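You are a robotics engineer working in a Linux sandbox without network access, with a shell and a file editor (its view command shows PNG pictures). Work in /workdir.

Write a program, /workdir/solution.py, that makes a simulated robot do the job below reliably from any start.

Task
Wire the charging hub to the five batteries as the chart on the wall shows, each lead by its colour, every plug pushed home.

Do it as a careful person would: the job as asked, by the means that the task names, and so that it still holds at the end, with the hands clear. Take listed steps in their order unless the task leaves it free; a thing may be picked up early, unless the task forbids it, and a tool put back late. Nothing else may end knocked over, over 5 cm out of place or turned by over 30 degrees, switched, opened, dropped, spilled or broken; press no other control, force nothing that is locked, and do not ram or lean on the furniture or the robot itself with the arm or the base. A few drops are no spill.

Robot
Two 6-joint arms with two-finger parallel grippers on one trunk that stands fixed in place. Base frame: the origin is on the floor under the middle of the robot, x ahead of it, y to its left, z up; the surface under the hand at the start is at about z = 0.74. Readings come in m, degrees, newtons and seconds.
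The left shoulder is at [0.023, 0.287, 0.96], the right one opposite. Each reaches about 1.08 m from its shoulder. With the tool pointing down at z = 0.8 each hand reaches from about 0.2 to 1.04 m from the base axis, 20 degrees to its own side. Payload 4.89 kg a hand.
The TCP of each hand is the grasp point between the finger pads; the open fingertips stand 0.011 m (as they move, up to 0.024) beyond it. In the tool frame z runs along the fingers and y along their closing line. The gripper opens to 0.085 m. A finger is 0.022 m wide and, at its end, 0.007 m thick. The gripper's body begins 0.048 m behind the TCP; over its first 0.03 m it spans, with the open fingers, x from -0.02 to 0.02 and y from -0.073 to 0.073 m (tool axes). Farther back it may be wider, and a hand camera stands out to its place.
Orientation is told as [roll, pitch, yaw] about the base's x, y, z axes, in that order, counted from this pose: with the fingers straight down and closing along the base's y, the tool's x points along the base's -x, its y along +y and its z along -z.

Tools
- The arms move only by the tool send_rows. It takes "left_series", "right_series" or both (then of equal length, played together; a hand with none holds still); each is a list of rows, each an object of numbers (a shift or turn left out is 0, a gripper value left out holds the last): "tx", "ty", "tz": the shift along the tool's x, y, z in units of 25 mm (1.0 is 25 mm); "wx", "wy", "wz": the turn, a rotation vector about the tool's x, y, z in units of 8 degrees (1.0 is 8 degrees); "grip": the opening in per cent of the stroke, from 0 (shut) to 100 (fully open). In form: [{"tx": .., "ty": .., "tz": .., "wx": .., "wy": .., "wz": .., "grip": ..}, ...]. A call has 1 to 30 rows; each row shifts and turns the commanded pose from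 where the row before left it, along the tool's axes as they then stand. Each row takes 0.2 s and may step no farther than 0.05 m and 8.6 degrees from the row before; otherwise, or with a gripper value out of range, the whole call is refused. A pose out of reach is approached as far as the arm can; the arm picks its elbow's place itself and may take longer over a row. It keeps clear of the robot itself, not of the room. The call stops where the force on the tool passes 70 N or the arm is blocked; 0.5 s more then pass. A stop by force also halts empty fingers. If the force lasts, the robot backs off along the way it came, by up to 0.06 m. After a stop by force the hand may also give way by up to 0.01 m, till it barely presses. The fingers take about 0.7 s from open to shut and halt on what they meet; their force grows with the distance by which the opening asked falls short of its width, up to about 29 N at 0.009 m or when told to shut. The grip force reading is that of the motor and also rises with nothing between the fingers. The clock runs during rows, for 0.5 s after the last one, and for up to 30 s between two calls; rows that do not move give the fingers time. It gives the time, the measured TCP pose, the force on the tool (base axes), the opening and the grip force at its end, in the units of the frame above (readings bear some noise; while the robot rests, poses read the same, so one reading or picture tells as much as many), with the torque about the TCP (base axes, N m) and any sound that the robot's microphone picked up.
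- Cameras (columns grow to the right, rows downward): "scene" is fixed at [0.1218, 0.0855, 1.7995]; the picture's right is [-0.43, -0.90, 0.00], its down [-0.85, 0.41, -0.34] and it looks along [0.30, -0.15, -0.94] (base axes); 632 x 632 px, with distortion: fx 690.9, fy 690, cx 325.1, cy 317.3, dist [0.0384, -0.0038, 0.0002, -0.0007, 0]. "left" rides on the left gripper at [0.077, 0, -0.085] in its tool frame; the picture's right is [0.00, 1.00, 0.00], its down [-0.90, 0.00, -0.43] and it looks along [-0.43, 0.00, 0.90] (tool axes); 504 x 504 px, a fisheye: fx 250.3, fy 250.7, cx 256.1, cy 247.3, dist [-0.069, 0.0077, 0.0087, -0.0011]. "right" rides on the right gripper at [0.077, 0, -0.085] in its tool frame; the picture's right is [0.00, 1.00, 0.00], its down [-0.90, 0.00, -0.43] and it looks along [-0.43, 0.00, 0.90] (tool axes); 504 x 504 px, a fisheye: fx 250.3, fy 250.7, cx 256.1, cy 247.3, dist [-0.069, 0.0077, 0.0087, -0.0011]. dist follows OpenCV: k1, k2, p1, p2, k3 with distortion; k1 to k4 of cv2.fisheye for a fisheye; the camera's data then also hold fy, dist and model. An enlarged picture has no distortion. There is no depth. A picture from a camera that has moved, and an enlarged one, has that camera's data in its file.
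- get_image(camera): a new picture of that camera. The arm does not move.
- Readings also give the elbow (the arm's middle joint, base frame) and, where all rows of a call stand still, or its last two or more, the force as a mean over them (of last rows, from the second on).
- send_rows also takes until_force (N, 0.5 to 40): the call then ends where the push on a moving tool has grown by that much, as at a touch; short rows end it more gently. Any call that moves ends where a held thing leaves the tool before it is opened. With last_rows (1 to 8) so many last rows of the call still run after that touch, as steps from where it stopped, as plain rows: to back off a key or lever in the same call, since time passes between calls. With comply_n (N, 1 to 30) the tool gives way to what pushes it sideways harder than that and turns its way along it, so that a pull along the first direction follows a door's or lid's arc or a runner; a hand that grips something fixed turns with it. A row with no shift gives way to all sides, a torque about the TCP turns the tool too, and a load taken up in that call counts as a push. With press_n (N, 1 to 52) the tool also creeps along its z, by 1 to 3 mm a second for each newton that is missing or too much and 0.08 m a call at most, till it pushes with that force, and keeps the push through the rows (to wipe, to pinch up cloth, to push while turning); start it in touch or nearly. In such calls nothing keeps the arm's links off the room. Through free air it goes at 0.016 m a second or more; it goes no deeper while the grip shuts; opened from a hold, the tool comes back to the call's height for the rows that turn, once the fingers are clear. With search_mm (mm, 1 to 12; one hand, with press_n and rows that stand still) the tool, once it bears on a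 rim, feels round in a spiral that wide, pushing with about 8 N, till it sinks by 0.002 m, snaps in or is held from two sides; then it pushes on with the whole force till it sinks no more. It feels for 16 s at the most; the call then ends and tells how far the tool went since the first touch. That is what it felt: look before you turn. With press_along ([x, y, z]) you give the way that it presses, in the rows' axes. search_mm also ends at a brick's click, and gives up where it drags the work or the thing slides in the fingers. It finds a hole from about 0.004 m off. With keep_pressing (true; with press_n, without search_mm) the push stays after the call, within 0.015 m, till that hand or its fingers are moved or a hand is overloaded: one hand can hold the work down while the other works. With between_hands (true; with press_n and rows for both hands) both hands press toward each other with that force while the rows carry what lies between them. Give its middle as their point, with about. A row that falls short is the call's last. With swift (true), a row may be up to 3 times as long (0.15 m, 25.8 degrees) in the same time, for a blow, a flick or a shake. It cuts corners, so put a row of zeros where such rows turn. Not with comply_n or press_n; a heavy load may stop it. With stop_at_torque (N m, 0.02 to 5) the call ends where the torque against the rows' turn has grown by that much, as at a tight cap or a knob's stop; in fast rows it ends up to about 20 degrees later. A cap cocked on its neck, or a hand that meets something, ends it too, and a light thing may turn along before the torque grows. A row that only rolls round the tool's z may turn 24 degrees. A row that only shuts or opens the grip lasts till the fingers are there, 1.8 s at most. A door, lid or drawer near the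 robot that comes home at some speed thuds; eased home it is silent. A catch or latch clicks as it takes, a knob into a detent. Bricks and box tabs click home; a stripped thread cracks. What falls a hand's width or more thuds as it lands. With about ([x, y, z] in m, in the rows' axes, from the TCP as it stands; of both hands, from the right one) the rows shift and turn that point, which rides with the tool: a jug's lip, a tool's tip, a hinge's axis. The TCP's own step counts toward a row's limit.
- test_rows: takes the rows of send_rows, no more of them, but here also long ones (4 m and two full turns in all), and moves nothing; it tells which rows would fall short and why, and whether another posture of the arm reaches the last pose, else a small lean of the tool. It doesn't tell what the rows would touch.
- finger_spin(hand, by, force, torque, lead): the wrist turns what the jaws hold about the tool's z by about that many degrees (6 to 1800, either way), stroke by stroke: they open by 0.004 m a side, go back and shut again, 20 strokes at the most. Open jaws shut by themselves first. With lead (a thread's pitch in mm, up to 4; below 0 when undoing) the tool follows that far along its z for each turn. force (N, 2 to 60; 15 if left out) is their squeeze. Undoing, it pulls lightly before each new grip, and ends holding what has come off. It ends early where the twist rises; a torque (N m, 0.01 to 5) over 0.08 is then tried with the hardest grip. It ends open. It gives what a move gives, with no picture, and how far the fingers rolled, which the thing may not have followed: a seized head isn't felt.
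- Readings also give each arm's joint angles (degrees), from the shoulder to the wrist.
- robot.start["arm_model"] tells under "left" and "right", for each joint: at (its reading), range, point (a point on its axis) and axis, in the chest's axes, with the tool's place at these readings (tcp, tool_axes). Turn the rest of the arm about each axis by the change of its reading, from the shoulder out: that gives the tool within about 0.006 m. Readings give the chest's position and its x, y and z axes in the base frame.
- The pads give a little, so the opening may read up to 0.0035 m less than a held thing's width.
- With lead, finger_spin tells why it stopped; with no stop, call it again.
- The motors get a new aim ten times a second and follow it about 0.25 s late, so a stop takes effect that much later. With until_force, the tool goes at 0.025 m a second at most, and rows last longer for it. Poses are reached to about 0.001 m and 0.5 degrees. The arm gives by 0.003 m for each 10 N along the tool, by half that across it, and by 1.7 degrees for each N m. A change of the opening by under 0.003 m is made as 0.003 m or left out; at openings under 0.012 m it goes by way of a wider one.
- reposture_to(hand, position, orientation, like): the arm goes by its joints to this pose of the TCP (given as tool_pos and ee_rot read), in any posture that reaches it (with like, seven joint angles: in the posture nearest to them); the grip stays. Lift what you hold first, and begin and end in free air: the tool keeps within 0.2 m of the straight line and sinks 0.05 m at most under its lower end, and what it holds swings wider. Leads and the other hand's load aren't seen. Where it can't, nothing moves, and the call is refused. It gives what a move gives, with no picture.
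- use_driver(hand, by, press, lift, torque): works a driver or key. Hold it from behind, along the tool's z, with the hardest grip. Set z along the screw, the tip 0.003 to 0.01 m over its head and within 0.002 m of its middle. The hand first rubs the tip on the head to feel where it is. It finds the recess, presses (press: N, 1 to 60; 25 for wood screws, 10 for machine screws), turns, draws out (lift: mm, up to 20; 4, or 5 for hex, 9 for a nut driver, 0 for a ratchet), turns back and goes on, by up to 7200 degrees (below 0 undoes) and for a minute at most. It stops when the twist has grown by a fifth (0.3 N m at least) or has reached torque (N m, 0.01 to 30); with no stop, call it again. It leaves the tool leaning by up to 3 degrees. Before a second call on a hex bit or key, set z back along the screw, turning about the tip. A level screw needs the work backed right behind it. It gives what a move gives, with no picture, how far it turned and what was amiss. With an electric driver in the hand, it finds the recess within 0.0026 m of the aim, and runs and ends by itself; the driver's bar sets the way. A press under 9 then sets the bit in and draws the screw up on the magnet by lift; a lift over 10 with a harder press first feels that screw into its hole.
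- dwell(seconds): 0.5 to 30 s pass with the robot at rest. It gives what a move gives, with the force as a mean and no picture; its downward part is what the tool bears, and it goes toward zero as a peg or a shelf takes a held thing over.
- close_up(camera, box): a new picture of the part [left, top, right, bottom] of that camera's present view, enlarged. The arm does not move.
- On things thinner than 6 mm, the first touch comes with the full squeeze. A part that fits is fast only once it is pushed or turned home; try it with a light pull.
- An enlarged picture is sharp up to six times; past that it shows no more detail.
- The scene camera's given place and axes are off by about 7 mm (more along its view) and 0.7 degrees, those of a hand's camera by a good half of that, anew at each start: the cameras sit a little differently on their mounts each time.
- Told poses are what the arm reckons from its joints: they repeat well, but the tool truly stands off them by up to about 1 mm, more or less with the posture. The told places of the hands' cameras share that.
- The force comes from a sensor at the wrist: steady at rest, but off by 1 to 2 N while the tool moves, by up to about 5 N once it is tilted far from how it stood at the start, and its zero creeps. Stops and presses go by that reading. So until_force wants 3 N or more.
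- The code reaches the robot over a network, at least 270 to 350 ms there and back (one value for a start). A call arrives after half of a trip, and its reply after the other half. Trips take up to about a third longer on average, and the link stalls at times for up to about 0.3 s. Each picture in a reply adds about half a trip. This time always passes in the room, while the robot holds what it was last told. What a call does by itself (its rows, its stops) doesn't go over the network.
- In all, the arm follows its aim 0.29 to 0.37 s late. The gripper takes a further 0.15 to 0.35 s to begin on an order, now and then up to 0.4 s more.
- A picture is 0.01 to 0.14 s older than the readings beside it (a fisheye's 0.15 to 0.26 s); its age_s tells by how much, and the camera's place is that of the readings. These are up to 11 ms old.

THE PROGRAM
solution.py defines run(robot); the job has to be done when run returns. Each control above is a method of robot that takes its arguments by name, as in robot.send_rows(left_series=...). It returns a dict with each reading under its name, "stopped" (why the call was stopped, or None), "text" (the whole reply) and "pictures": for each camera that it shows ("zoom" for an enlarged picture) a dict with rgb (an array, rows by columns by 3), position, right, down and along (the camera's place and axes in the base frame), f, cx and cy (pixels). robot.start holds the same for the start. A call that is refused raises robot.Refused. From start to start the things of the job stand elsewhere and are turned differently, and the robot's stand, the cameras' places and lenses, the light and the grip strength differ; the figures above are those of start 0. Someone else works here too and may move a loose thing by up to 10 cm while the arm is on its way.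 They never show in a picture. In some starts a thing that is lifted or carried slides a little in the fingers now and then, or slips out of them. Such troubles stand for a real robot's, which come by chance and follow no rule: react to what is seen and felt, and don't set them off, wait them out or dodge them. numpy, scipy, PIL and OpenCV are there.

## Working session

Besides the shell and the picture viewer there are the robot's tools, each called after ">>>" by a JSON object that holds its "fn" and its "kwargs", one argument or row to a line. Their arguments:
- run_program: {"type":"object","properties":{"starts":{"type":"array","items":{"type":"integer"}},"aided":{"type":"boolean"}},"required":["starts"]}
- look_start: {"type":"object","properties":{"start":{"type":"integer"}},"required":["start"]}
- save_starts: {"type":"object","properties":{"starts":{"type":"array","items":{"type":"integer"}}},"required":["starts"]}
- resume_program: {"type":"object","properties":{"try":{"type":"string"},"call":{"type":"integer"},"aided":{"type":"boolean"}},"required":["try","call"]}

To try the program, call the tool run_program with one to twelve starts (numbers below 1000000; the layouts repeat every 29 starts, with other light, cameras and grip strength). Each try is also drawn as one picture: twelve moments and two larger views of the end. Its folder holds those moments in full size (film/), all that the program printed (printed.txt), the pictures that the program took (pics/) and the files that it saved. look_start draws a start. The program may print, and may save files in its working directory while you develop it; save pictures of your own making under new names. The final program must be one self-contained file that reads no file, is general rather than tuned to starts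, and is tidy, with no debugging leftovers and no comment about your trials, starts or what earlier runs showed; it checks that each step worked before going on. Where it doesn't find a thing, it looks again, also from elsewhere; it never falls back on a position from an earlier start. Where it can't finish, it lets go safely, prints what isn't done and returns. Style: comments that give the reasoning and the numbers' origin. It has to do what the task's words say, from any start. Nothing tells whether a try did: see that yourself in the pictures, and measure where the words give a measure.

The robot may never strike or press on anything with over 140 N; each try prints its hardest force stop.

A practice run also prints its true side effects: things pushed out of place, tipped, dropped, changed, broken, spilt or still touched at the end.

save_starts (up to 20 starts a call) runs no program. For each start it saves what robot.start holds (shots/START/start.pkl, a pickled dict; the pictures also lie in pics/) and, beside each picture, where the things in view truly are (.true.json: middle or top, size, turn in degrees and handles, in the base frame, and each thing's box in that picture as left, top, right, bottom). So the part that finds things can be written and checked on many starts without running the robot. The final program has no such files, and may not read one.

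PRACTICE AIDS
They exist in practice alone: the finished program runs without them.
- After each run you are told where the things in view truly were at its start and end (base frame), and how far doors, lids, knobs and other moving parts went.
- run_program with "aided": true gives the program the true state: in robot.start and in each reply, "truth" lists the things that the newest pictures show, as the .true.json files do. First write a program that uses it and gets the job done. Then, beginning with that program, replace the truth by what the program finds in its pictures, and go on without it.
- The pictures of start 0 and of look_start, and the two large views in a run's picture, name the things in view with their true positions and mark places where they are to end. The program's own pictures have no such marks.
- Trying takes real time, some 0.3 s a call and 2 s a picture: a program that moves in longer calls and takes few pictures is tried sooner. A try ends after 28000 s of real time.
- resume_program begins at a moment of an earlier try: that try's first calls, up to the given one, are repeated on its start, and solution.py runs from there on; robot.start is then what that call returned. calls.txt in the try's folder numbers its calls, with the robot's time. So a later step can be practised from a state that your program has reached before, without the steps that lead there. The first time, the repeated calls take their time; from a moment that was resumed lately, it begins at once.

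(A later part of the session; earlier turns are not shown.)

```bash
cd /workdir && sed -n 1,420p dev/src/p4_job.py
```

```text
# --- The job -----------------------------------------------------------------
# A way to take hold of something: with which arm, where, and how far open.
Hold = namedtuple("Hold", "arm pose opening")


def standing_on(level, point, angles, opening):
    """The pose whose z runs through the point, with a fingertip on the level."""
    pose = Pose(point, angles)
    corners = pose.point([(i * PAD_HALF_WIDTH, j * (opening / 2 + PAD_THICKNESS), FINGERTIP)
                          for i in (-1, 1) for j in (-1, 1)])
    return pose.shifted((level - corners[:, 2].min()) / pose.axes[2, 2] * pose.axes[:, 2])


def holding(held, front, heading, roll=0.0):
    """The pose that lays a held plug (given at ORIGIN) level, its front at a place."""
    turn = turned(heading, roll) @ held.axes.T
    return Pose(front - turn @ held.front, angles_of(turn))


def gripped(plug, arm):
    """The plug, given at ORIGIN, once the fingers have shut on it.

    The pads centre it and turn it square to them.  But its edges stick on them,
    so they roll it only part of the way, and not at all if they stay too far apart.
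    """
    yaw, tilt, _ = arm.pose.angles
    stuck = plug.on_its_side or arm.opening > plug.kind.width + 0.0015
    axes = turned(yaw, 0, plug.pitch) @ turned(0, plug.roll if stuck else (plug.roll + tilt) / 2)
    held = replace(plug, front=plug.middle + BODY_LENGTH / 2 * axes[:, 0], axes=axes)
    held = held.carried(arm.pose, ORIGIN)
    return replace(held, front=held.front * (1, 0, 1))


def other_end(key):
    return key[0], SMALL if key[1] is WIDE else WIDE


class Job:
    def __init__(self, robot):
        self.robot = robot
        self.arms = {kind: Arm(robot, kind.hand) for kind in KINDS}
        self.bench = BENCH_GUESS
        self.ports = {}             # kind: its five ports
        self.middle = None          # half way between the two middle ports
        self.chart = {}             # (colour, kind): port number
        self.plugged = set()        # the (colour, kind) that sit in their ports
        self.short = {}             # those of them that were seen not to be home, as Plug
        self.tries = Counter()      # steps spent on each plug
        self.moves = Counter()      # those of them that were to free it
        self.misses = Counter()     # failures to grip it since it was last moved
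        self.top = None             # the latest TopView of the bench

    # Getting to know the place

    def find_ports(self):
        """Find both rows of ports and calibrate each hand's camera on its row."""
        # Sights are (distance, yaw, slant, tilt).  Turns about all three axes tell a
        # shifted camera from shifted ports, two distances tell it from a turned one.
        first_sights = [(0.22, 0, 47, 0), (0.22, 0, 38, 0), (0.22, 0, 30, 0)]
        sights = [(0.20, 35, 45, 0), (0.17, 0, 30, 0), (0.20, -35, 45, 0), (0.20, 0, 38, -22),
                  (0.27, 0, 42, 0), (0.20, 0, 38, 22), (0.18, 0, 42, 0), (0.19, -35, 33, 0),
                  (0.19, 35, 33, 0), (0.26, 0, 30, 0), (0.19, 0, 30, 22), (0.19, 0, 30, -22)]
        for x, y in ((None, None), (0.50, 0.15), (0.60, 0.25), (0.45, 0.30)):
            if x:
                move_together({arm: [arm.command.at_height(1.0), Pose((x, arm.side * y, 1.05))]
                               for arm in self.arms.values()}, STROKE)
            rough = {kind: spot_station(arm.look(), kind)
                     for kind, arm in self.arms.items() if kind not in self.ports}
            middles = {kind: find_port_row(views[0], kind, rough[kind])
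                       for kind, views in self.view_rows(rough, first_sights, 1).items()}
            for kind, views in self.view_rows(middles, sights, 6).items():
                result = adjust_ports(views, kind, middles[kind])
                if result:
                    self.ports[kind], self.arms[kind].mount_error = result
            if len(self.ports) == len(KINDS):
                self.middle = np.mean([ports[2] for ports in self.ports.values()], axis=0)
                self.bench = self.middle[2] - PORT_HEIGHT
                return
        raise GiveUp("the ports of hub and batteries were not found")

    def view_rows(self, middles, sights, count):
        """Pictures of each row from the first few sights that its arm has room for.

        A single one is a first search and shows all, several are enlarged.
        """
        poses, views = {}, {}
        for kind, middle in middles.items():
            candidates = [] if middle is None else [looking_at(middle, *sight) for sight in sights]
            poses[kind] = [pose for pose in candidates if self.arms[kind].has_room(pose)][:count]
        for number in range(max(map(len, poses.values()), default=0)):
            arms = {kind: self.arms[kind] for kind in poses if number < len(poses[kind])}
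            move_together({arm: [poses[kind][number]] for kind, arm in arms.items()}, STROKE)
            for kind, arm in arms.items():
                view = arm.look() if count == 1 else arm.zoom(middles[kind], 2 * kind.pitch + 0.01)
                views.setdefault(kind, []).append(view)
        return views

    def learn_colours(self):
        """Take the bench's colour as each camera sees it."""
        self.withdraw()
        for kind, arm in self.arms.items():
            patch = self.ports[kind][2] - 0.12 * X - PORT_HEIGHT * Z
            tint = chroma(arm.look().rectify(patch, -Y, -X, (0.4, 0.2), 0.004))
            arm.bench_chroma = np.median(tint.real) + 1j * np.median(tint.imag)

    def find_chart(self):
        """Read the chart, which hangs on the wall behind the ports."""
        arm = self.arm_at(self.middle)
        for aside, up, distance in ((0, 0.2, 0.38), (0, 0.25, 0.46),
                                    (-0.1, 0.2, 0.38), (0.1, 0.2, 0.38)):
            centre = self.middle + (WALL_DISTANCE, aside, up)
            pose = looking_at(centre, distance, 0, 45)
            self.make_room(arm, pose)
            arm.move(pose, opening=STROKE)
            self.chart = read_chart(arm.zoom(centre, 0.24), centre)
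            if self.chart:
                return
        raise GiveUp("the chart could not be read")

    def arm_at(self, point):
        return self.arms[WIDE if point[1] > 0 else SMALL]

    def seated(self, key):
        """A plug as it sits when it is home."""
        row = self.ports[key[1]]
        return Plug(*key, row[self.chart[key]], turned(heading_of(row[0] - row[-1]) - 90))

    def anchor(self, key):
        """Where a plug's cord is fixed, if the lead's other end is plugged in."""
        return self.seated(other_end(key)).tail if other_end(key) in self.plugged else None

    # Looking at the leads

    def survey(self, **lookout):
        """The plugs that lie loose on the bench; also notes which sit in their ports."""
        self.withdraw(**lookout)
        level = self.bench + 0.006      # between the tops of cords and of plugs
        self.top = TopView([arm.look() for arm in self.arms.values()],
                           (self.middle[0] - 0.11, self.middle[1], level), (1.26, 0.4), 0.0015)
        in_port = {}
        for key in self.chart:
            body = [self.top.shows_at(self.seated(key).ahead(-back)) for back in (0.008, 0.016, 0.024)]
            shows = np.median(self.top.sample(self.top.strength[key[0]], body)) > 0.5
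            if shows != (key in self.plugged):
                self.check_port(key)    # a tug on its cord may have pulled it out
            if key in self.plugged:
                in_port[key] = body[1]
        loose = []
        for colour in COLOURS:
            wanted = [kind for kind in KINDS if (colour, kind) not in self.plugged]
            plugs = [plug for plug in (self.top.plugs(colour) if wanted else [])
                     if all(np.linalg.norm(plug.middle - place) > 0.02
                            for key, place in in_port.items() if key[0] == colour)][:len(wanted)]
            if len(plugs) == len(wanted):
                plugs.sort(key=lambda plug: (plug.kind is SMALL, -plug.front[1]))
                plugs = [replace(plug, kind=kind) for plug, kind in zip(plugs, wanted)]
            loose += plugs
        return [plug for plug in loose if self.tries[plug.key] < MAX_TRIES]

    def hidden_plugs(self):
        """Stand-ins for plugs that don't show, placed where their cords are lost."""
        plugs = []
        for key in self.chart.keys() - self.plugged:
            if other_end(key) in self.plugged and self.tries[key] < MAX_TRIES:
                for place in self.top.trace_cord(self.seated(other_end(key)))[-1:]:
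                    axes = turned(place.heading + 180)
                    front = place.point + (BODY_LENGTH + SLEEVE_LENGTH) * axes[:, 0]
                    plugs.append(Plug(*key, front, axes))
        return plugs

    def loose_plugs(self):
        """The plugs still to be worked on; if none shows, look from higher up as well."""
        if len(self.plugged) == len(self.chart):
            return []
        return self.survey() or self.survey(back=0.02, out=0.02, height=0.32) or self.hidden_plugs()

    def examine(self, arm, plug):
        """The plug as an enlarged picture shows it, with that picture from above."""
        view = arm.zoom(plug.middle, 0.045)
        top = TopView([view], np.append(plug.middle[:2], self.bench + 0.006), (0.12, 0.12), 0.001)
        rough = min(top.plugs(plug.colour), default=None,
                    key=lambda seen: np.linalg.norm(seen.front - plug.front))
        kinds = [kind for kind in KINDS if (plug.colour, kind) not in self.plugged]
        return rough and fit_loose_plug(view, rough, kinds, self.bench), top

    def check_port(self, key):
        """The plug as it sits in its port, or None.

        The guess is a plug that has stopped before its snap, 3 mm short; from
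        there its reflection in the hub's face doesn't mislead the fit.
        """
        guess = self.seated(key).moved(-0.0035 * X)
        view = self.arms[key[1]].zoom(guess.middle, 0.035)
        plug, share = Outline(view, guess).fit(guess, IN_PORT)
        if share < 0.35:
            self.plugged.discard(key)
            return None
        self.plugged.add(key)
        return plug

    def inspect(self):
        """Look closely at all ports; true if every plug is there and home."""
        self.withdraw()
        move_together({arm: [looking_at(self.ports[kind][2], 0.2, 0, 28)]
                       for kind, arm in self.arms.items()}, STROKE)
        self.short = {plug.key: plug for plug in map(self.check_port, self.chart)
                      if plug and (self.seated(plug.key).front - plug.front)[0] > 0.0012}
        return len(self.plugged) == len(self.chart) and not self.short

    # Planning

    def clearance(self, pose, opening):
        """How far the hand stays from wall, hub, batteries and plugs in their ports."""
        # Boxes are: x from, x to, middle y, half length, height.
        boxes = [(self.middle[0] + WALL_DISTANCE, np.inf, 0.0, np.inf, np.inf)]
        for kind, ports in self.ports.items():
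            length, depth, height = kind.box
            x, y, _ = ports[2]
            boxes.append((x, x + depth, y, length / 2, height))
            if kind is SMALL:       # the batteries stand in a low tray
                boxes.append((x - 0.005, x + depth, y, length / 2 + 0.012, 0.012))
        for key in self.plugged:
            x, y, _ = self.seated(key).front
            boxes.append((x - 0.045, x, y, 0.009, PORT_HEIGHT + BODY_THICKNESS / 2))
        x, y, z = (pose.point(gripper_points(opening)) - self.bench * Z).T
        return min(np.max([near - x, x - far, abs(y - middle) - half, z - top], axis=0).min()
                   for near, far, middle, half, top in boxes)

    def holds_at(self, arm, point, yaws, slants, opening, height=0.0):
        """The holds round a point, at these yaws and (tilt, lean), that have room."""
        for tilt, lean in slants:
            for yaw in yaws:
                # A leaning pad grips with its low corner, so that must come to the point.
                place = point + 0.0002 * lean * turned(yaw)[:, 0]
                pose = standing_on(self.bench + height, place, (yaw, tilt, lean), opening)
                if arm.has_room(pose) and self.clearance(pose, opening) > 0.0025:
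                    yield Hold(arm, pose, opening)

    def grips(self, plug, top=None):
        """The holds that are fit for plugging in, the best first.

        Tilting the hand clears hub and batteries, tilting or leaning it keeps
        the wrist off the shoulder.  But a tilt lifts one finger: past max_tilt,
        or with the other one standing on a cord, it squeezes the plug out.  Only
        the full tilt lifts that finger over a cord on its own side.
        """
        blocked, cord_at_left, cord_at_right = top.crowding(plug) if top else (False,) * 3
        if blocked or plug.on_its_side:
            return []
        slants, tilt = [(0, 0)], plug.kind.max_tilt
        if cord_at_left != cord_at_right:
            slants += [(tilt if cord_at_left else -tilt, 0)]
        elif not cord_at_left:
            slants += [(share * tilt, 0) for share in (0.55, -0.55, 1, -1)]
            slants += [(tilt, lean) for lean in (14, 27) for tilt in (0, 8, -8)]
        yaws, sign = [plug.heading], np.sign(plug.heading)
        if abs(plug.heading) > 120:
            # The last joint ends near half a turn: go round the other way, or stay
            # 10 degrees short, which the play between the fingers allows.
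            yaws += [plug.heading - sign * less for less in (360, 10, 350)]
        arms = dict.fromkeys([self.arms[plug.kind], self.arm_at(plug.middle)])
        return [hold for arm in arms for hold in self.holds_at(
            arm, plug.ahead(-GRIP_PLACE), yaws, slants, plug.kind.width + 2 * GRIP_PLAY)]

    def pinches(self, plug, top=None):
        """Rough holds that will do to move a plug, those clear of other leads first.

        Askew and leaning far, the hand finds room nearly everywhere.  The
        fingertips stay 2 mm up, since they grow by that much as they shut.
        """
        top, holds = top or self.top, []
        foreign = top.foreign(plug.colour)
        slants = [(0, lean) for lean in (0, 20, -20, 30, -30, -40, -50)]
        for skew in (0, 25, -25, 45, -45):
            yaw = (plug.heading + skew + 180) % 360 - 180
            opening = plug.kind.width + 2 * GRIP_PLAY + 0.0005 * abs(skew)
            clutter = top.cut_out(foreign, top.shows_at(plug.middle), yaw,
                                  (2 * PAD_HALF_WIDTH, opening + 2 * PAD_THICKNESS)).mean()
            if clutter < 0.15 and abs(yaw) < 160:       # one cord covers about 0.1
                holds += [(round(25 * clutter), hold) for hold in self.holds_at(
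                    self.arm_at(plug.middle), plug.middle, [yaw], slants, opening, 0.002)]
        return [hold for _, hold in sorted(holds, key=lambda item: item[0])]

    def presses(self, plug, top=None):
        """Holds with the fingertips on top of a plug that lies near the ports.

        Turned this way the hand is narrow enough to come within 20.5 mm of them.
        """
        distance = self.distance_to_face(plug)
        if distance > NEAR_FACE or plug.on_its_side:
            return []
        points = [plug.middle + along * plug.axes[:, 0] + min(0.004, distance - 0.0205) * X
                  for along in (0.0, -0.008, 0.008)]
        return [hold for point in points for hold in self.holds_at(
            self.arm_at(point), point, [0], [(0, 0)], 0.006, BODY_THICKNESS)]

    def distance_to_face(self, plug):
        """From the plug to the nearer of hub and batteries, if it lies before one."""
        return min([ports[2][0] - plug.middle[0] for kind, ports in self.ports.items()
                    if abs(plug.middle[1] - ports[2][1]) < kind.box[0] / 2 + 0.035], default=1.0)

    def urgency(self, plug, loose):
        """How good it is to take this plug next; the weights only rank the reasons.

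        Worst is to plug in above a loose plug, which the cord would then bury.
        Next come a plug that has first to be freed, one whose cord would lift
        another loose lead, and one whose cord would loop up and so twist the
        lead's other plug on its side.  Of the rest, those near the ports go
        first, and a lead is finished before its free end is dragged any further.
        """
        def buries(upper, lower):
            ahead, aside, _ = self.seated(upper.key).front - lower.ahead(-GRIP_PLACE)
            return (upper is not lower and abs(aside) < 0.04) * np.interp(ahead, (0.08, 0.2), (1, 0))

        score = (2 * sum(buries(other, plug) for other in loose) - 0.7 * self.tries[plug.key]
                 + 1.5 * (other_end(plug.key) in self.plugged) + 8 * (plug.middle - self.middle)[0])
        grips = self.grips(plug, self.top)
        if not grips:
            return score - (2 if self.distance_to_face(plug) < NEAR_FACE else 5)
        lifts = [length for colour, length in self.top.covers(plug).items()
                 if any(other.colour == colour for other in loose)]
        slacks = [CORD_LENGTH - np.linalg.norm(other.tail - self.seated(plug.key).tail)
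                  for other in loose if other.key == other_end(plug.key)]
        return (score - 8 * sum(buries(plug, other) for other in loose)
                - np.interp(min(lifts, default=1.0), (0.05, 0.15), (3, 0))
                - np.interp(max(slacks, default=0.0), (0.05, 0.25), (0, 2.5))
                - 3 * (grips[0].arm is not self.arms[plug.kind])
                - 0.04 * abs(grips[0].pose.angles[1:]).sum() - any(self.top.crowding(plug)))

    def free_places(self, plug):
        """Places on the bench where the plug would be easy to grip, the best first.

        A cord that is fixed at its other end twists as it loops, and so rolls
        the plug over; drawn nearly straight, it turns the plug back.
        """
        x, y = np.meshgrid(self.middle[0] - np.arange(0.085, 0.21, 0.015),  # the edge is at 0.26
                           self.middle[1] + np.arange(-0.42, 0.42, 0.015))
        level = np.full(x.size, self.bench + BODY_THICKNESS / 2)
        places = np.column_stack([x.ravel(), y.ravel(), level])
        clutter = cv2.GaussianBlur(self.top.foreign(plug.colour), (0, 0), 0.014 / self.top.resolution)
        arm, anchor = self.arms[plug.kind], self.anchor(plug.key)
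        upright, tilted = (np.array([arm.has_room(Pose(place + ahead * X)) for place in places])
                           for ahead in (-0.015, 0.02))
        costs = (4 * self.top.sample(clutter, places) + 0.1 * ~upright
                 + np.linalg.norm(places - plug.middle, axis=1))
        costs[~(upright | tilted)] = np.inf
        if anchor is not None:
            span = np.linalg.norm(places - anchor, axis=1) / CORD_LENGTH
            costs += (3.0 if abs(plug.roll) > 12 else 0.7) * (0.86 - span).clip(0)
            costs[span > 0.92] = np.inf
        return places[np.argsort(costs)][:np.isfinite(costs).sum()]

    # Moving

    def raised(self, pose):
        return pose.at_height(max(pose.position[2], self.bench + TRAVEL_HEIGHT))

    def hover(self, pose):
        """Above a pose, where the fingers don't hide what lies at it from the camera."""
        yaw, _, lean = pose.angles
        return self.raised(pose.shifted(0.0018 * max(-lean, 0) * turned(yaw)[:, 0]))

    def withdraw(self, back=0.07, out=0.12, height=0.23):
        """Lift both hands clear, to where each sees its half of the bench."""
        paths = {}
        for kind, arm in self.arms.items():
            x, y, _ = self.ports[kind][2]
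            lookout = Pose((x - back, y + arm.side * out, self.bench + height))
            if arm.command.gap(lookout) > 0.01:
                paths[arm] = [self.raised(arm.command), lookout]
        if paths:
            move_together(paths)

    def make_room(self, arm, pose):
        """Send the other hand outward if this one is to come within 0.32 m of it."""
        other = next(other for other in self.arms.values() if other is not arm)
        lack = 0.34 - other.side * (other.command.position[1] - pose.position[1])
        if lack > 0.02:
            other.shift(lack * other.side * Y)

    def go_over(self, arm, pose, opening):
        """Take an empty hand to travel height over a pose, if it can go down there."""
        self.make_room(arm, pose)
        path = self.raised(arm.command), self.hover(pose)
        return arm.can_reach(*path, self.raised(pose), pose) and arm.move(*path, opening=opening)

    def approach(self, plug, find_holds):
        """Bring a hand over a plug: (hold, plug and bench as seen from there), or None.

        The hand goes down only on a plug that it has just seen from above, for
        the survey is coarse and someone may have moved the plug since.
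        """
        key, arm, top = plug.key, None, None
        for _ in range(4):
            for hold in find_holds(plug, top)[:10]:
                if hold.arm is arm and arm.command.gap(self.hover(hold.pose)) < 0.03:
                    if arm.can_reach(self.raised(hold.pose), hold.pose):
                        if abs(arm.opening - hold.opening) > 0.002:
                            arm.open(hold.opening)
                        return hold, plug, top
                    continue
                if arm not in (None, hold.arm):
                    self.withdraw()
                if self.go_over(*hold):
                    arm = hold.arm
                    break
            else:
                self.misses[key] += 1   # there is no such hold: a second try would be no use
                return None
            plug, top = self.examine(arm, plug)
            if plug is None:
                return None
        return None

    def touch_down(self, arm, pose, beyond=0.004):
        """Go down to a pose by feel; gives how far above it the fingers met something."""
        down = pose.axes[:, 2]
        if not arm.move(self.raised(pose), pose.shifted(-0.03 * down), pose.shifted(-0.016 * down)):
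            return np.inf
        arm.move(pose.shifted(beyond * down), step=0.0018, until_force=TOUCH)
```

```bash
cd /workdir && sed -n 420,730p dev/src/p4_job.py
```

```text
        arm.move(pose.shifted(beyond * down), step=0.0018, until_force=TOUCH)
        return arm.pose.position[2] - pose.position[2]

    def let_go(self, arm, opening):
        """Open no wider than that, so as not to touch a neighbour, and leave upward."""
        arm.open(opening)
        clear = arm.command.shifted(-0.02 * arm.command.axes[:, 2])
        arm.move(clear, self.raised(clear))

    def lift(self, arm, plug):
        """Lift the plug that the fingers have shut on; gives it as held at ORIGIN."""
        held = gripped(plug, arm)
        clear = arm.command.shifted(-0.02 * arm.command.axes[:, 2])
        # Backing off slackens the cord and draws the blade from under other leads.
        back = clear.shifted(-0.015 * turned(plug.heading)[:, 0])
        if self.clearance(back, arm.opening) > 0.002 and arm.has_room(back):
            clear = back
        arm.move(clear, self.raised(clear))
        return held

    def carry(self, arm, held, goal):
        """Take a held plug over the top to a pose; true if the hand got there."""
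        self.make_room(arm, goal)
        start, over = self.raised(arm.command), self.raised(goal)
        if not arm.can_reach(start, over, goal):
            return False
        anchor = self.anchor(held.key)
        if anchor is None or np.linalg.norm(goal.position - anchor) < 0.7 * CORD_LENGTH:
            return arm.move(start, over, goal, goal)
        # Little slack is left: go the last 0.1 m by feel, in case the cord is caught.
        near = next(pose for pose in arm.steps([start, over])
                    if np.linalg.norm(pose.position - over.position) < 0.1)
        near = Pose(near.position, over.angles)
        return arm.move(start, near) and arm.move(over, goal, goal, until_force=12)

    # Handling loose plugs

    def pick_up(self, plug):
        """Grip and lift a plug: (arm, the plug as held at ORIGIN), or None.

        The opening tells whether the plug, and nothing else, is held.
        """
        found = self.approach(plug, self.grips)
        if not found:
            return None
        (arm, pose, opening), plug, top = found
        width, upright = plug.kind.width, not pose.angles[1:].any()
        height = self.touch_down(arm, pose)
        if height < (0.0055 if upright else 0.002):     # upright fingers may stand on a cord
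            may_pinch, cord_beside = upright and height < 0.003, any(top.crowding(plug))
            if not (may_pinch and cord_beside):
                arm.close()
            if may_pinch and (cord_beside or arm.opening > width + 0.0009):
                arm.move(arm.command.shifted(0.0045 * Z), opening=opening)      # above any cord
                arm.close()
            # A plug that its cord has rolled up may be caught across its edges.
            widest = np.hypot(width, BODY_THICKNESS) + 0.0005 if abs(plug.roll) > 12 else width + 0.0015
            if arm.holds(width) and arm.opening < widest:
                return arm, self.lift(arm, plug)
        self.let_go(arm, opening)
        return None

    def layings(self, arm, held, plug):
        """Poses that lay a held plug on a free place, pointing away from its other end."""
        anchor = self.anchor(plug.key)
        for place in self.free_places(plug):
            heading = plug.heading if anchor is None else heading_of(place - anchor)
            heading = np.clip(heading, -120, 120)       # well within the last joint's range
            front = place + BODY_LENGTH / 2 * turned(heading)[:, 0]
            poses = [holding(held, front, heading, held.roll + tilt) for tilt in (0, 12, -12)]
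            yield from islice((pose for pose in poses if arm.has_room(pose)
                               and self.clearance(pose, 0.03) > 0.004), 1)

    def put_down(self, arm, held, plug):
        """Lay a held plug on a free place, or else back where it lay."""
        back = holding(held, plug.front, plug.heading, held.roll)
        for pose in (*islice(self.layings(arm, held, plug), 8), back):
            if not arm.holds(2 * CORD_RADIUS):
                break
            if self.carry(arm, held, pose.shifted(0.018 * Z)):
                arm.shift(-0.022 * Z, step=0.0018, until_force=TOUCH)
                break
        self.let_go(arm, max(arm.opening, held.kind.width) + 2 * GRIP_PLAY)

    def move_aside(self, plug):
        """Pinch a plug anyhow and lay it on a free place."""
        found = self.approach(plug, self.pinches)
        if found:
            (arm, pose, opening), plug, _ = found
            if self.touch_down(arm, pose, beyond=0.0) < 0.003:
                arm.close()
            if arm.holds(BODY_THICKNESS):
                self.put_down(arm, self.lift(arm, plug), plug)
            else:
                self.let_go(arm, opening)
        return bool(found)

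    def drag_out(self, plug):
        """Draw a plug that lies too near the ports outward under the fingertips.

        They grip its top only a little better than the bench grips its underside.
        So they go slowly, and stop before they can have slipped to within 5 mm of
        its edge, where they would roll it over.
        """
        found = self.approach(plug, self.presses)
        if found:
            (arm, pose, _), plug, _ = found
            if -0.0025 < self.touch_down(arm, pose) < 0.006:
                spare = (pose.position - plug.middle)[0] + PAD_HALF_WIDTH + plug.kind.width / 2 - 0.005
                arm.shift(-0.002 * Z)       # about 7 N
                arm.shift(-np.clip(2 * spare, 0.01, 0.029) * X, step=0.001, until_force=12)
            arm.move(self.raised(arm.command))
        return bool(found)

    def tow_routes(self, plug):
        """(hold on the cord, where to take it), nearest to the plug first."""
        foreign, places = self.top.foreign(plug.colour), self.free_places(plug)
        anchor, slants = self.anchor(plug.key), [(0, 0), (6, 0), (-6, 0)]
        for cord in self.top.trace_cord(plug)[2:50:2]:
            if not cord.shows or self.top.cut_out(foreign, cord.point, cord.heading, (0.03, 0.038)).any():
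                continue
            arm = self.arm_at(cord.point)
            yaw = (cord.heading + 100) % 180 - 100      # a cord can be gripped either way round
            hold = next(self.holds_at(arm, cord.point, [yaw], slants, 0.018), None)
            for place in places if hold else []:
                way = place - plug.middle
                turn = (heading_of(-way) - cord.heading + 180) % 360 - 180
                if abs(turn) > 65 or np.linalg.norm(way) < 0.035:
                    continue
                # The plug trails behind the fingers, so they go on past its new place.
                beyond = place + np.linalg.norm(cord.point - plug.middle) * unit(way)
                if beyond[0] > self.middle[0] - 0.05 or anchor is not None and (
                        np.linalg.norm(beyond - anchor) > 0.85 * (CORD_LENGTH - cord.length)):
                    continue
                end = standing_on(self.bench + 0.008, beyond, (yaw + turn, 0, 0), hold.opening)
                if arm.has_room(end) and self.clearance(end, hold.opening) > 0.005:
                    yield hold, end
                    break

    def tow(self, plug):
        """Pull a plug to a free place by its cord."""
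        for (arm, pose, opening), end in islice(self.tow_routes(plug), 6):
            self.make_room(arm, end)
            path = pose.shifted(0.02 * Z), end.shifted(0.015 * Z), end
            if arm.can_reach(self.raised(pose), *path) and self.go_over(arm, pose, opening):
                if self.touch_down(arm, self.onto_cord(arm, pose, plug.colour)) < 0.002:
                    arm.close()
                    if arm.opening < 2 * CORD_RADIUS + 0.001 and arm.move(path[0]):
                        arm.move(*path[1:], until_force=6)      # in case the cord is caught
                self.let_go(arm, opening)
                return True
        return False

    def onto_cord(self, arm, pose, colour):
        """The pose, shifted sideways to where a look from above shows the cord."""
        point = np.append(pose.point(FINGERTIP * Z)[:2], self.bench + CORD_RADIUS)
        top = TopView([arm.zoom(point, 0.04)], point, (0.08, 0.08), 0.001)
        across = top.cut_out(top.strength[colour], point, pose.angles[0], (0.016, 0.04)).mean(1)
        score, (right, _) = best_match(cv2.blur(across[None], (3, 1)))
        shifted = pose.shifted(-right * top.resolution * turned(pose.angles[0])[:, 1])
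        return shifted if score > 0.3 and self.clearance(shifted, arm.opening) > 0.002 else pose

    # Plugging in

    def plug_in(self, arm, held):
        """Push a held plug home in its port and let go; false if it stays in the hand."""
        kind, seated = held.kind, self.seated(held.key)
        port, (ahead, left, _) = seated.front, seated.axes.T

        def pose_at(tip):
            return holding(held, tip - kind.blade * ahead, seated.heading)

        def tip_miss():
            return held.carried(ORIGIN, arm.pose).tip - port

        def fits():
            return (held and arm.holds(kind.width)
                    and self.clearance(pose_at(port + kind.blade * ahead), kind.width) > 0.0005)

        # From here the camera sees plug and port in one picture, so that its own
        # errors drop out.  A leaning hand must hold the plug lower for that.
        look_from = pose_at(port - 0.012 * ahead - 0.00015 * abs(held.pitch) * Z)
        if not (arm.holds(kind.width) and self.clearance(look_from, kind.width) > 0.002
                and self.carry(arm, held, look_from)):
            return False
        held, view = self.measure_hold(arm, held, HELD)
        seen_port = find_port(view, kind, port, 0.004, margin=0.001)
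        port = port if seen_port is None else (port + seen_port) / 2
        # A port takes a blade that is about 1 mm off, so these aims cover twice that.
        for number, (aside, up) in enumerate(((0, 0), (0, 0), (0, -1.4), (0, 1.4), (1, 0), (-1, 0))):
            if number:
                # Touching the face above the port tells the camera how far away the plug is.
                arm.move(pose_at(port - 0.006 * ahead + 0.005 * Z))
                arm.shift(0.014 * ahead, step=0.0012, until_force=TOUCH)
                held, _ = self.measure_hold(arm, held, SLID,
                                            lambda plug: (plug.tip - port) @ ahead / 0.0004)
                arm.shift(-0.005 * ahead)
            if not fits():
                return False
            aim = 0.001 * (aside * left + up * Z)
            arm.move(pose_at(port + aim - 0.006 * ahead))
            arm.shift(aim - 0.003 * ahead - tip_miss())     # the arm misses by up to 1 mm
            if self.push_home(arm, kind, ahead, lambda: tip_miss() @ ahead):
                self.let_go(arm, kind.width + 2 * GRIP_PLAY)
                self.plugged.add(held.key)
                return True
        return False

    @staticmethod
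    def measure_hold(arm, held, spread, contact=None):
        """How the plug sits in the fingers now, for it may have slid; and the picture."""
        guess = held.carried(ORIGIN, arm.pose)
        view = arm.zoom(guess.ahead(-0.012), 0.032)
        seen, share = Outline(view, guess).fit(guess, spread, contact)
        return seen.carried(arm.pose, ORIGIN) if share > 0.4 else None, view

    @staticmethod
    def push_home(arm, kind, ahead, depth):
        """Push the plug in; true if it is fast, else it is drawn out again.

        Only if a light push gets the blade into the port follows a firm one,
        just over the 30 N that a plug may need.  A plug that snaps is home; if
        none is heard, it must be deep enough and stand a light pull.
        """
        arm.shift((kind.blade + 0.006 - depth()) * ahead, step=0.0012, until_force=12)
        if depth() > 0.001 and not arm.heard_snap:
            arm.shift(0.016 * ahead, step=0.0012, until_force=31)
        snapped = arm.heard_snap
        arm.relax()
        if snapped:
            return True
        deep = depth() > kind.blade - 0.0015
        pull = {"step": 0.0015, "until_force": 6} if deep else {}
        return not arm.shift(-(depth() + 0.006) * ahead, **pull) and deep and arm.holds(kind.width)

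    def plug_in_again(self, plug):
        """Take a plug out that sits short in its port, and push it in anew."""
        self.tries[plug.key] += 1
        arm, opening = self.arms[plug.kind], plug.kind.width + 2 * GRIP_PLAY
        pose = standing_on(plug.middle[2] - BODY_THICKNESS / 2, plug.ahead(-GRIP_PLACE),
                           (plug.heading, 0, 0), opening)
        self.withdraw()
        if not self.go_over(arm, pose, opening):
            return
        if self.touch_down(arm, pose, beyond=0.0) < 0.003:
            arm.close()
        if not arm.holds(plug.kind.width):
            self.let_go(arm, opening)
            return
        held = gripped(plug, arm)
        arm.shift(-0.015 * plug.axes[:, 0], step=0.003)
        self.plugged.discard(plug.key)
        del self.short[plug.key]
        if not self.plug_in(arm, held):
            self.put_down(arm, held, plug.moved((-0.07, 0, BODY_THICKNESS / 2 - PORT_HEIGHT)))

    # The whole

    def work_on(self, plug):
        """One step for this plug: plug it in, or make it easier to take."""
        key = plug.key
        self.tries[key] += 1
        if self.misses[key] >= 2:
            self.moves[key] += 1
            ways = self.move_aside, self.drag_out, self.tow
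            if any(way(plug) for way in (ways if self.moves[key] % 4 else ways[::-1])):
                self.misses[key] = 0
                return
        grip = self.pick_up(plug)
        self.misses[key] = 0 if grip else self.misses[key] + 1
        if grip and not self.plug_in(*grip):
            self.put_down(*grip, plug)

    def wire(self):
        self.find_ports()
        self.learn_colours()
        self.find_chart()
        for _ in range(len(self.chart) * MAX_TRIES):
            loose = self.loose_plugs()
            if loose:
                self.work_on(max(loose, key=lambda plug: self.urgency(plug, loose)))
                continue
            believed = set(self.plugged)
            if self.inspect():
                return
            short = [plug for key, plug in self.short.items() if self.tries[key] < MAX_TRIES]
            if short:
                self.plug_in_again(short[0])
            elif believed <= self.plugged:
                break
        raise GiveUp("some plugs could not be found, gripped or pushed home")

    def stand_clear(self):
        """End with open hands, well above everything."""
        for arm in self.arms.values():
            if arm.shut:
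                self.let_go(arm, arm.opening + 2 * GRIP_PLAY)
        if self.middle is not None:
            self.withdraw()


def run(robot):
    job = Job(robot)
    try:
        job.wire()
    except (GiveUp, robot.Refused) as reason:
        print(f"Stopped early: {reason}.")
        for colour, kind in ((colour, kind) for colour in COLOURS for kind in KINDS):
            if (colour, kind) not in job.plugged - job.short.keys():
                print(f"Not done: the {colour} lead's {kind.name} plug is not home in its port.")
    job.stand_clear()
```

```bash
cd /workdir && cat dev/src/p3_plugs.py
```

```text
# --- Plugs -------------------------------------------------------------------
@dataclass(frozen=True, eq=False)
class Plug:
    """A plug's pose: the middle of its body's front, and axes ahead, left, up."""
    colour: str
    kind: Kind
    front: np.ndarray
    axes: np.ndarray

    @property
    def key(self):
        return self.colour, self.kind

    @property
    def heading(self):
        return heading_of(self.axes[:, 0])

    @property
    def pitch(self):
        return np.degrees(np.arcsin(self.axes[2, 0]))

    @property
    def roll(self):
        """About its length, from lying flat on either face."""
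        return (np.degrees(np.arctan2(self.axes[2, 1], self.axes[2, 2])) + 90) % 180 - 90

    @property
    def on_its_side(self):
        return abs(self.roll) > 45

    @property
    def middle(self):
        return self.ahead(-BODY_LENGTH / 2)

    @property
    def tip(self):
        return self.ahead(self.kind.blade)

    @property
    def tail(self):
        return self.ahead(-BODY_LENGTH - SLEEVE_LENGTH)

    def ahead(self, distance):
        return self.front + distance * self.axes[:, 0]

    def solids(self):
        return [self.front + points @ self.axes.T for points in plug_solids(self.kind)]

    def lowest(self):
        return min(self.solids()[0][:, 2].min(), self.tip[2] - BLADE_THICKNESS / 2)

    def moved(self, shift, turn=(0.0, 0.0, 0.0)):
        """Shifted along its own axes and turned about its middle."""
        axes = self.axes @ Rotation.from_rotvec(turn, degrees=True).as_matrix()
        front = self.middle + self.axes @ shift + BODY_LENGTH / 2 * axes[:, 0]
        return replace(self, front=front, axes=axes)

    def carried(self, start, end):
        """This plug after a ride with the tool from one pose to another."""
        turn = end.axes @ start.axes.T
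        return replace(self, front=end.position + turn @ (self.front - start.position),
                       axes=turn @ self.axes)


@lru_cache(maxsize=None)
def plug_solids(kind):
    """Points on a plug's convex parts: rounded body, sleeve, start of the cord."""
    signs = np.array([(i, j, k) for i in (-1, 1) for j in (-1, 1) for k in (-1, 1)])
    arc = np.array([unit(np.array(v, float)) for v in np.ndindex(3, 3, 3) if max(v) == 2])
    core = np.array([BODY_LENGTH, kind.width, BODY_THICKNESS]) / 2 - BODY_ROUNDING
    body = (signs[:, None] * (core + BODY_ROUNDING * arc)).reshape(-1, 3) - BODY_LENGTH / 2 * X
    phase = np.linspace(0, 2 * np.pi, 16, endpoint=False)[:, None]
    ring = np.cos(phase) * Y + np.sin(phase) * Z
    tail = BODY_LENGTH + SLEEVE_LENGTH
    sleeve = np.vstack([SLEEVE_RADII[0] * ring - BODY_LENGTH * X, SLEEVE_RADII[1] * ring - tail * X])
    cord = np.vstack([CORD_RADIUS * ring - tail * X, CORD_RADIUS * ring - (tail + 0.02) * X])
    return body, sleeve, cord


# A place on a cord: how far it is from the plug, and which way the plug lies.
CordPlace = namedtuple("CordPlace", "length point heading shows")


class TopView:
    """The lead colours on a level plane, seen from above with +x upward.

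    Of two views, the first gives the left half and the second the right half.
    """

    def __init__(self, views, centre, size, resolution):
        self.views, self.centre, self.resolution = views, np.array(centre, float), resolution
        halves = [colour_strengths(view.rectify(self.centre, -Y, -X, size, resolution), view.bench_chroma)
                  for view in views]
        rows, columns = halves[0]["red"].shape
        self.middle = (np.array([columns, rows]) - 1) / 2
        self.strength = {
            colour: np.hstack([halves[0][colour][:, :columns // 2],
                               halves[-1][colour][:, columns // 2:]]).clip(0, 1)
            for colour in COLOURS}

    def points(self, pixels):
        offset = (np.asarray(pixels) - self.middle) * self.resolution
        return self.centre - offset[..., :1] * Y - offset[..., 1:] * X

    def pixels(self, points):
        return self.middle - (np.asarray(points) - self.centre)[..., 1::-1] / self.resolution

    def sample(self, picture, points):
        pixels = self.pixels(points).astype(np.float32)
        return cv2.remap(picture, pixels.reshape(1, -1, 2), None, cv2.INTER_LINEAR).reshape(pixels.shape[:-1])

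    def shows_at(self, point):
        """Where a point above the plane comes to lie in this picture."""
        return self.views[0 if point[1] > self.centre[1] else -1].onto_plane(point, Z, self.centre[2])

    def cut_out(self, picture, centre, heading, size):
        """A part of the picture, turned so that the heading points to the right."""
        half = np.round(np.array(size) / self.resolution / 2).astype(int)
        sin, cos = np.sin(np.radians(heading)), np.cos(np.radians(heading))
        turn = np.array([[-sin, cos], [-cos, -sin]])
        warp = np.column_stack([turn, self.pixels(centre) - turn @ half])
        return cv2.warpAffine(picture, warp, tuple(2 * half + 1),
                              flags=cv2.INTER_LINEAR | cv2.WARP_INVERSE_MAP)

    def foreign(self, colour):
        """Where the leads of the other colours are."""
        others = [strength for name, strength in self.strength.items() if name != colour]
        return (np.max(others, axis=0) > 0.4).astype(np.float32)

    def crowding(self, plug):
        """What lies where the fingers must go: (blocked, cord at left, cord at right).

        Fingers can stand on a cord beside the plug, but neither on one that
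        crosses the plug nor on another plug, which is anything over 9 mm wide.
        """
        size, half_width = (0.05, 0.066), plug.kind.width / 2
        foreign = self.cut_out(self.foreign(plug.colour), self.shows_at(plug.ahead(-GRIP_PLACE)),
                               plug.heading, size)
        thick = cv2.morphologyEx(foreign, cv2.MORPH_OPEN, np.ones((int(0.0095 / self.resolution),) * 2))
        a, b = plane_grid(size, self.resolution)
        beside = abs(a) < PAD_HALF_WIDTH + 0.002
        over = beside & (abs(b) < half_width - 0.0015)
        under_fingers = beside & (abs(b) < half_width + GRIP_PLAY + PAD_THICKNESS + 0.001)
        blocked = foreign[over].mean() > 0.05 or thick[under_fingers].mean() > 0.01
        return blocked, *(foreign[under_fingers & (side * b < 0)].mean() > 0.025 for side in (1, -1))

    def trace_cord(self, plug):
        """Follow the cord from a plug in steps of 6 mm for as long as it shows."""
        point, heading, places = self.shows_at(plug.tail), plug.heading, []
        turns, reach = np.arange(-32, 33, 4), np.arange(0.003, 0.02, 0.002)[:, None, None]
        for length in np.arange(0.006, CORD_LENGTH, 0.006):
            angles = np.radians(heading + turns)
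            ways = -np.column_stack([np.cos(angles), np.sin(angles), 0 * angles])
            seen = self.sample(self.strength[plug.colour], point + reach * ways)
            best = np.argmax(seen.mean(0) - abs(turns) / 400)   # straight on where it is hidden
            point, heading = point + 0.006 * ways[best], heading + turns[best]
            places.append(CordPlace(length, point, heading, seen[:3, best].min() > 0.16))
            if len(places) > 8 and not any(place.shows for place in places[-9:]):
                break
        while places and not places[-1].shows:
            places.pop()
        return places

    def covers(self, plug):
        """{colour: how near to the plug that lead lies on top of this one}."""
        places = [(0.0, plug.ahead(-back)) for back in np.arange(0.002, 0.04, 0.002)]
        places += [(place.length, place.point + forth * turned(place.heading)[:, 0])
                   for place in self.trace_cord(plug) if not place.shows for forth in (-0.001, 0.001, 0.003)]
        lengths, points = map(np.array, zip(*places))
        on_top = {colour: self.sample(strength, points) > 0.35
                  for colour, strength in self.strength.items() if colour != plug.colour}
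        return {colour: lengths[seen].min() for colour, seen in on_top.items() if seen.any()}

    def plugs(self, colour):
        """The plugs of this colour, the most plug-like first.

        A disc of 11 mm nearly fits into a plug's body but not into a cord, so
        only the places that fill half of it need the full pattern.
        """
        a, b = plane_grid((0.011, 0.011), self.resolution)
        disc = (np.hypot(a, b) <= 0.0055).astype(np.float32)
        filled = cv2.filter2D(self.strength[colour], -1, disc / disc.sum())
        found = []
        while len(found) < 4 and filled.max() > 0.5:
            peak = cv2.minMaxLoc(filled)[3]
            found.append(self.match_plug(colour, self.points(peak)))
            for place in (peak, self.pixels(found[-1][1].ahead(-0.02))):
                cv2.circle(filled, np.round(place).astype(int), int(0.026 / self.resolution), 0, -1)
        return [plug for score, plug in sorted(found, key=lambda item: -item[0]) if score > 0.72]

    def match_plug(self, colour, near):
        """Score and pose of the best fit of body, sleeve and start of cord.

        The pattern's width suits both kinds, which are told apart later.
        """
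        width, half = 0.014, BODY_LENGTH / 2
        a, b = plane_grid((0.064, 0.032), self.resolution)
        half_width = np.select([a > half, a > -half, a > -half - SLEEVE_LENGTH],
                               [-1.0, width / 2, np.mean(SLEEVE_RADII)], CORD_RADIUS)
        pattern = ((half_width - abs(b)) / self.resolution + 0.5).clip(0, 1).astype(np.float32)
        pattern = cv2.GaussianBlur(pattern, (0, 0), 0.0012 / self.resolution)

        def fit(heading):
            part = self.cut_out(self.strength[colour], near, heading, (0.092, 0.044))
            return *best_match(cv2.matchTemplate(part, pattern, cv2.TM_CCOEFF_NORMED)), heading

        rough = max(map(fit, range(-180, 180, 15)), key=lambda item: item[0])[2]
        score, place, heading = max(map(fit, range(rough - 9, rough + 10, 3)), key=lambda item: item[0])
        axes = turned(heading)
        front = near + axes @ [place[0] * self.resolution + half, -place[1] * self.resolution, 0]
        across = self.cut_out(self.strength[colour], front - half * axes[:, 0], heading, (0.016, 0.03))
        seen_width = (across.mean(1) > across.max() / 2).sum() * self.resolution
        return score, Plug(colour, WIDE if seen_width > WIDE.width - 0.001 else SMALL, front, axes)


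def outside_distance(pixels, cloud):
    """How far the pixels lie outside the convex outline of a cloud of pixels."""
    hull = cloud[cv2.convexHull(cloud.astype(np.float32), returnPoints=False).ravel()]
    edges = np.roll(hull, -1, axis=0) - hull
    normals = edges[:, ::-1] * (1, -1) / np.maximum(np.linalg.norm(edges, axis=1), 1e-9)[:, None]
    return (pixels @ normals.T - (hull * normals).sum(1)).max(1)


# How far a plug may be from its guessed pose (ahead, left, up, roll, pitch, yaw),
# and by how much blur and shade may make its outline fatter or thinner.
LYING = np.array([0.004, 0.004, 0.0005, 1.0, 3.0, 5.0, 0.0002])
TUMBLED = np.array([0.008, 0.006, 0.008, 25.0, 12.0, 10.0, 0.0001])
HELD = np.array([0.004, 0.001, 0.001, 8.0, 5.0, 1.0, 0.0004])
SLID = np.array([0.004, 0.001, 0.004, 8.0, 5.0, 1.0, 0.0004])
IN_PORT = np.array([0.002, 0.002, 0.001, 2.0, 3.0, 6.0, 0.0001])


class Outline:
    """The edge of a plug's colour in an enlarged picture, to fit its shape to."""

    def __init__(self, view, guess):
        self.view = view
        strength = colour_strengths(view.rgb, view.bench_chroma)[guess.colour]
        strength = cv2.GaussianBlur(strength, (0, 0), 1.0)
        inside = np.zeros(strength.shape, np.uint8)
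        cv2.fillConvexPoly(inside, self.hull(guess).round().astype(np.int32), 1)
        level = np.percentile(strength[inside > 0], 75) if inside.any() else 0.0
        contours, _ = cv2.findContours((strength > level / 2).astype(np.uint8),
                                       cv2.RETR_EXTERNAL, cv2.CHAIN_APPROX_NONE)
        edge = np.vstack(contours)[::3, 0].astype(float) if level > 0.4 else np.zeros((0, 2))
        self.edge = edge[np.all((edge > 1) & (edge < np.array(strength.shape[::-1]) - 2), axis=1)]

    def hull(self, plug):
        return cv2.convexHull(self.view.project(plug.solids()[0]).astype(np.float32))

    def distances(self, plug, fatness, pixels):
        """How far the pixels lie outside the plug, and the part that is nearest."""
        parts = [outside_distance(pixels, self.view.project(solid)) for solid in plug.solids()]
        return np.min(parts, axis=0) * self.view.pixel_size(plug.middle) + fatness, np.argmin(parts, axis=0)

    def fit(self, guess, spread, contact=None):
        """The plug that fits best, and the share of its outline that is borne out.

        One picture tells the distance poorly.  contact helps with that: given a
        plug, it tells how many tolerances that is off what it is known to touch.
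        """
        def placed(values):
            steps = values * spread
            return guess.moved(steps[:3], steps[3:6]), steps[6]

        def misfit(values, pixels, tolerance):
            plug, fatness = placed(values)
            errors = np.arctan(self.distances(plug, fatness, pixels)[0] / tolerance) * tolerance
            # Neighbouring pixels err alike: they count as 40 readings good to 0.2 mm.
            return np.concatenate([errors / 0.0002 * np.sqrt(40 / len(pixels)), values,
                                   [contact(plug)] if contact else []])

        values = np.zeros(7)
        for tolerance in (min(0.003, spread[0]), 0.0008, 0.0003):
            distance, part = self.distances(*placed(values), self.edge)
            pixels = self.edge[(abs(distance) < 2.5 * tolerance) & (part < 2)]  # the cord may bend
            if len(pixels) < 20:
                return guess, 0.0
            values = least_squares(misfit, values, args=(pixels, tolerance), method="lm",
                                   xtol=1e-3, ftol=1e-3, max_nfev=120).x
        plug, fatness = placed(values)
        distance, part = self.distances(plug, fatness, self.edge)
        borne_out = 3 * np.sum((abs(distance) < 0.0005) & (part == 0))  # every third pixel is kept
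        return plug, borne_out / cv2.arcLength(self.hull(plug), True)


def fit_loose_plug(view, rough, kinds, bench):
    """A loose plug's kind and pose, or None.

    Mostly it lies flat.  But its cord is springy and may turn it on its side or
    hold its tail up; then it still touches the bench somewhere.
    """
    def resting(kind, roll, pitch):
        plug = replace(rough, kind=kind).moved(np.zeros(3), (0, -pitch, 0)).moved(np.zeros(3), (roll, 0, 0))
        seen_at = view.onto_plane(plug.middle, Z, plug.middle[2] + bench - plug.lowest())
        return replace(plug, front=plug.front + seen_at - plug.middle)

    def best(fits):
        return max(fits, key=lambda fit: fit[1])

    outline = Outline(view, rough)
    plug, share = best(outline.fit(resting(kind, 0, 0), LYING) for kind in kinds)
    if share < 0.8:
        other, other_share = best(
            outline.fit(resting(kind, roll, pitch), TUMBLED, lambda plug: (plug.lowest() - bench) / 0.001)
            for kind in kinds for roll, pitch in ((90, 0), (0, -15), (50, -15), (-50, -15)))
        if other_share > share + 0.08:      # more freedom always fits a little better
            plug, share = other, other_share
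    return plug if share > 0.45 else None
```

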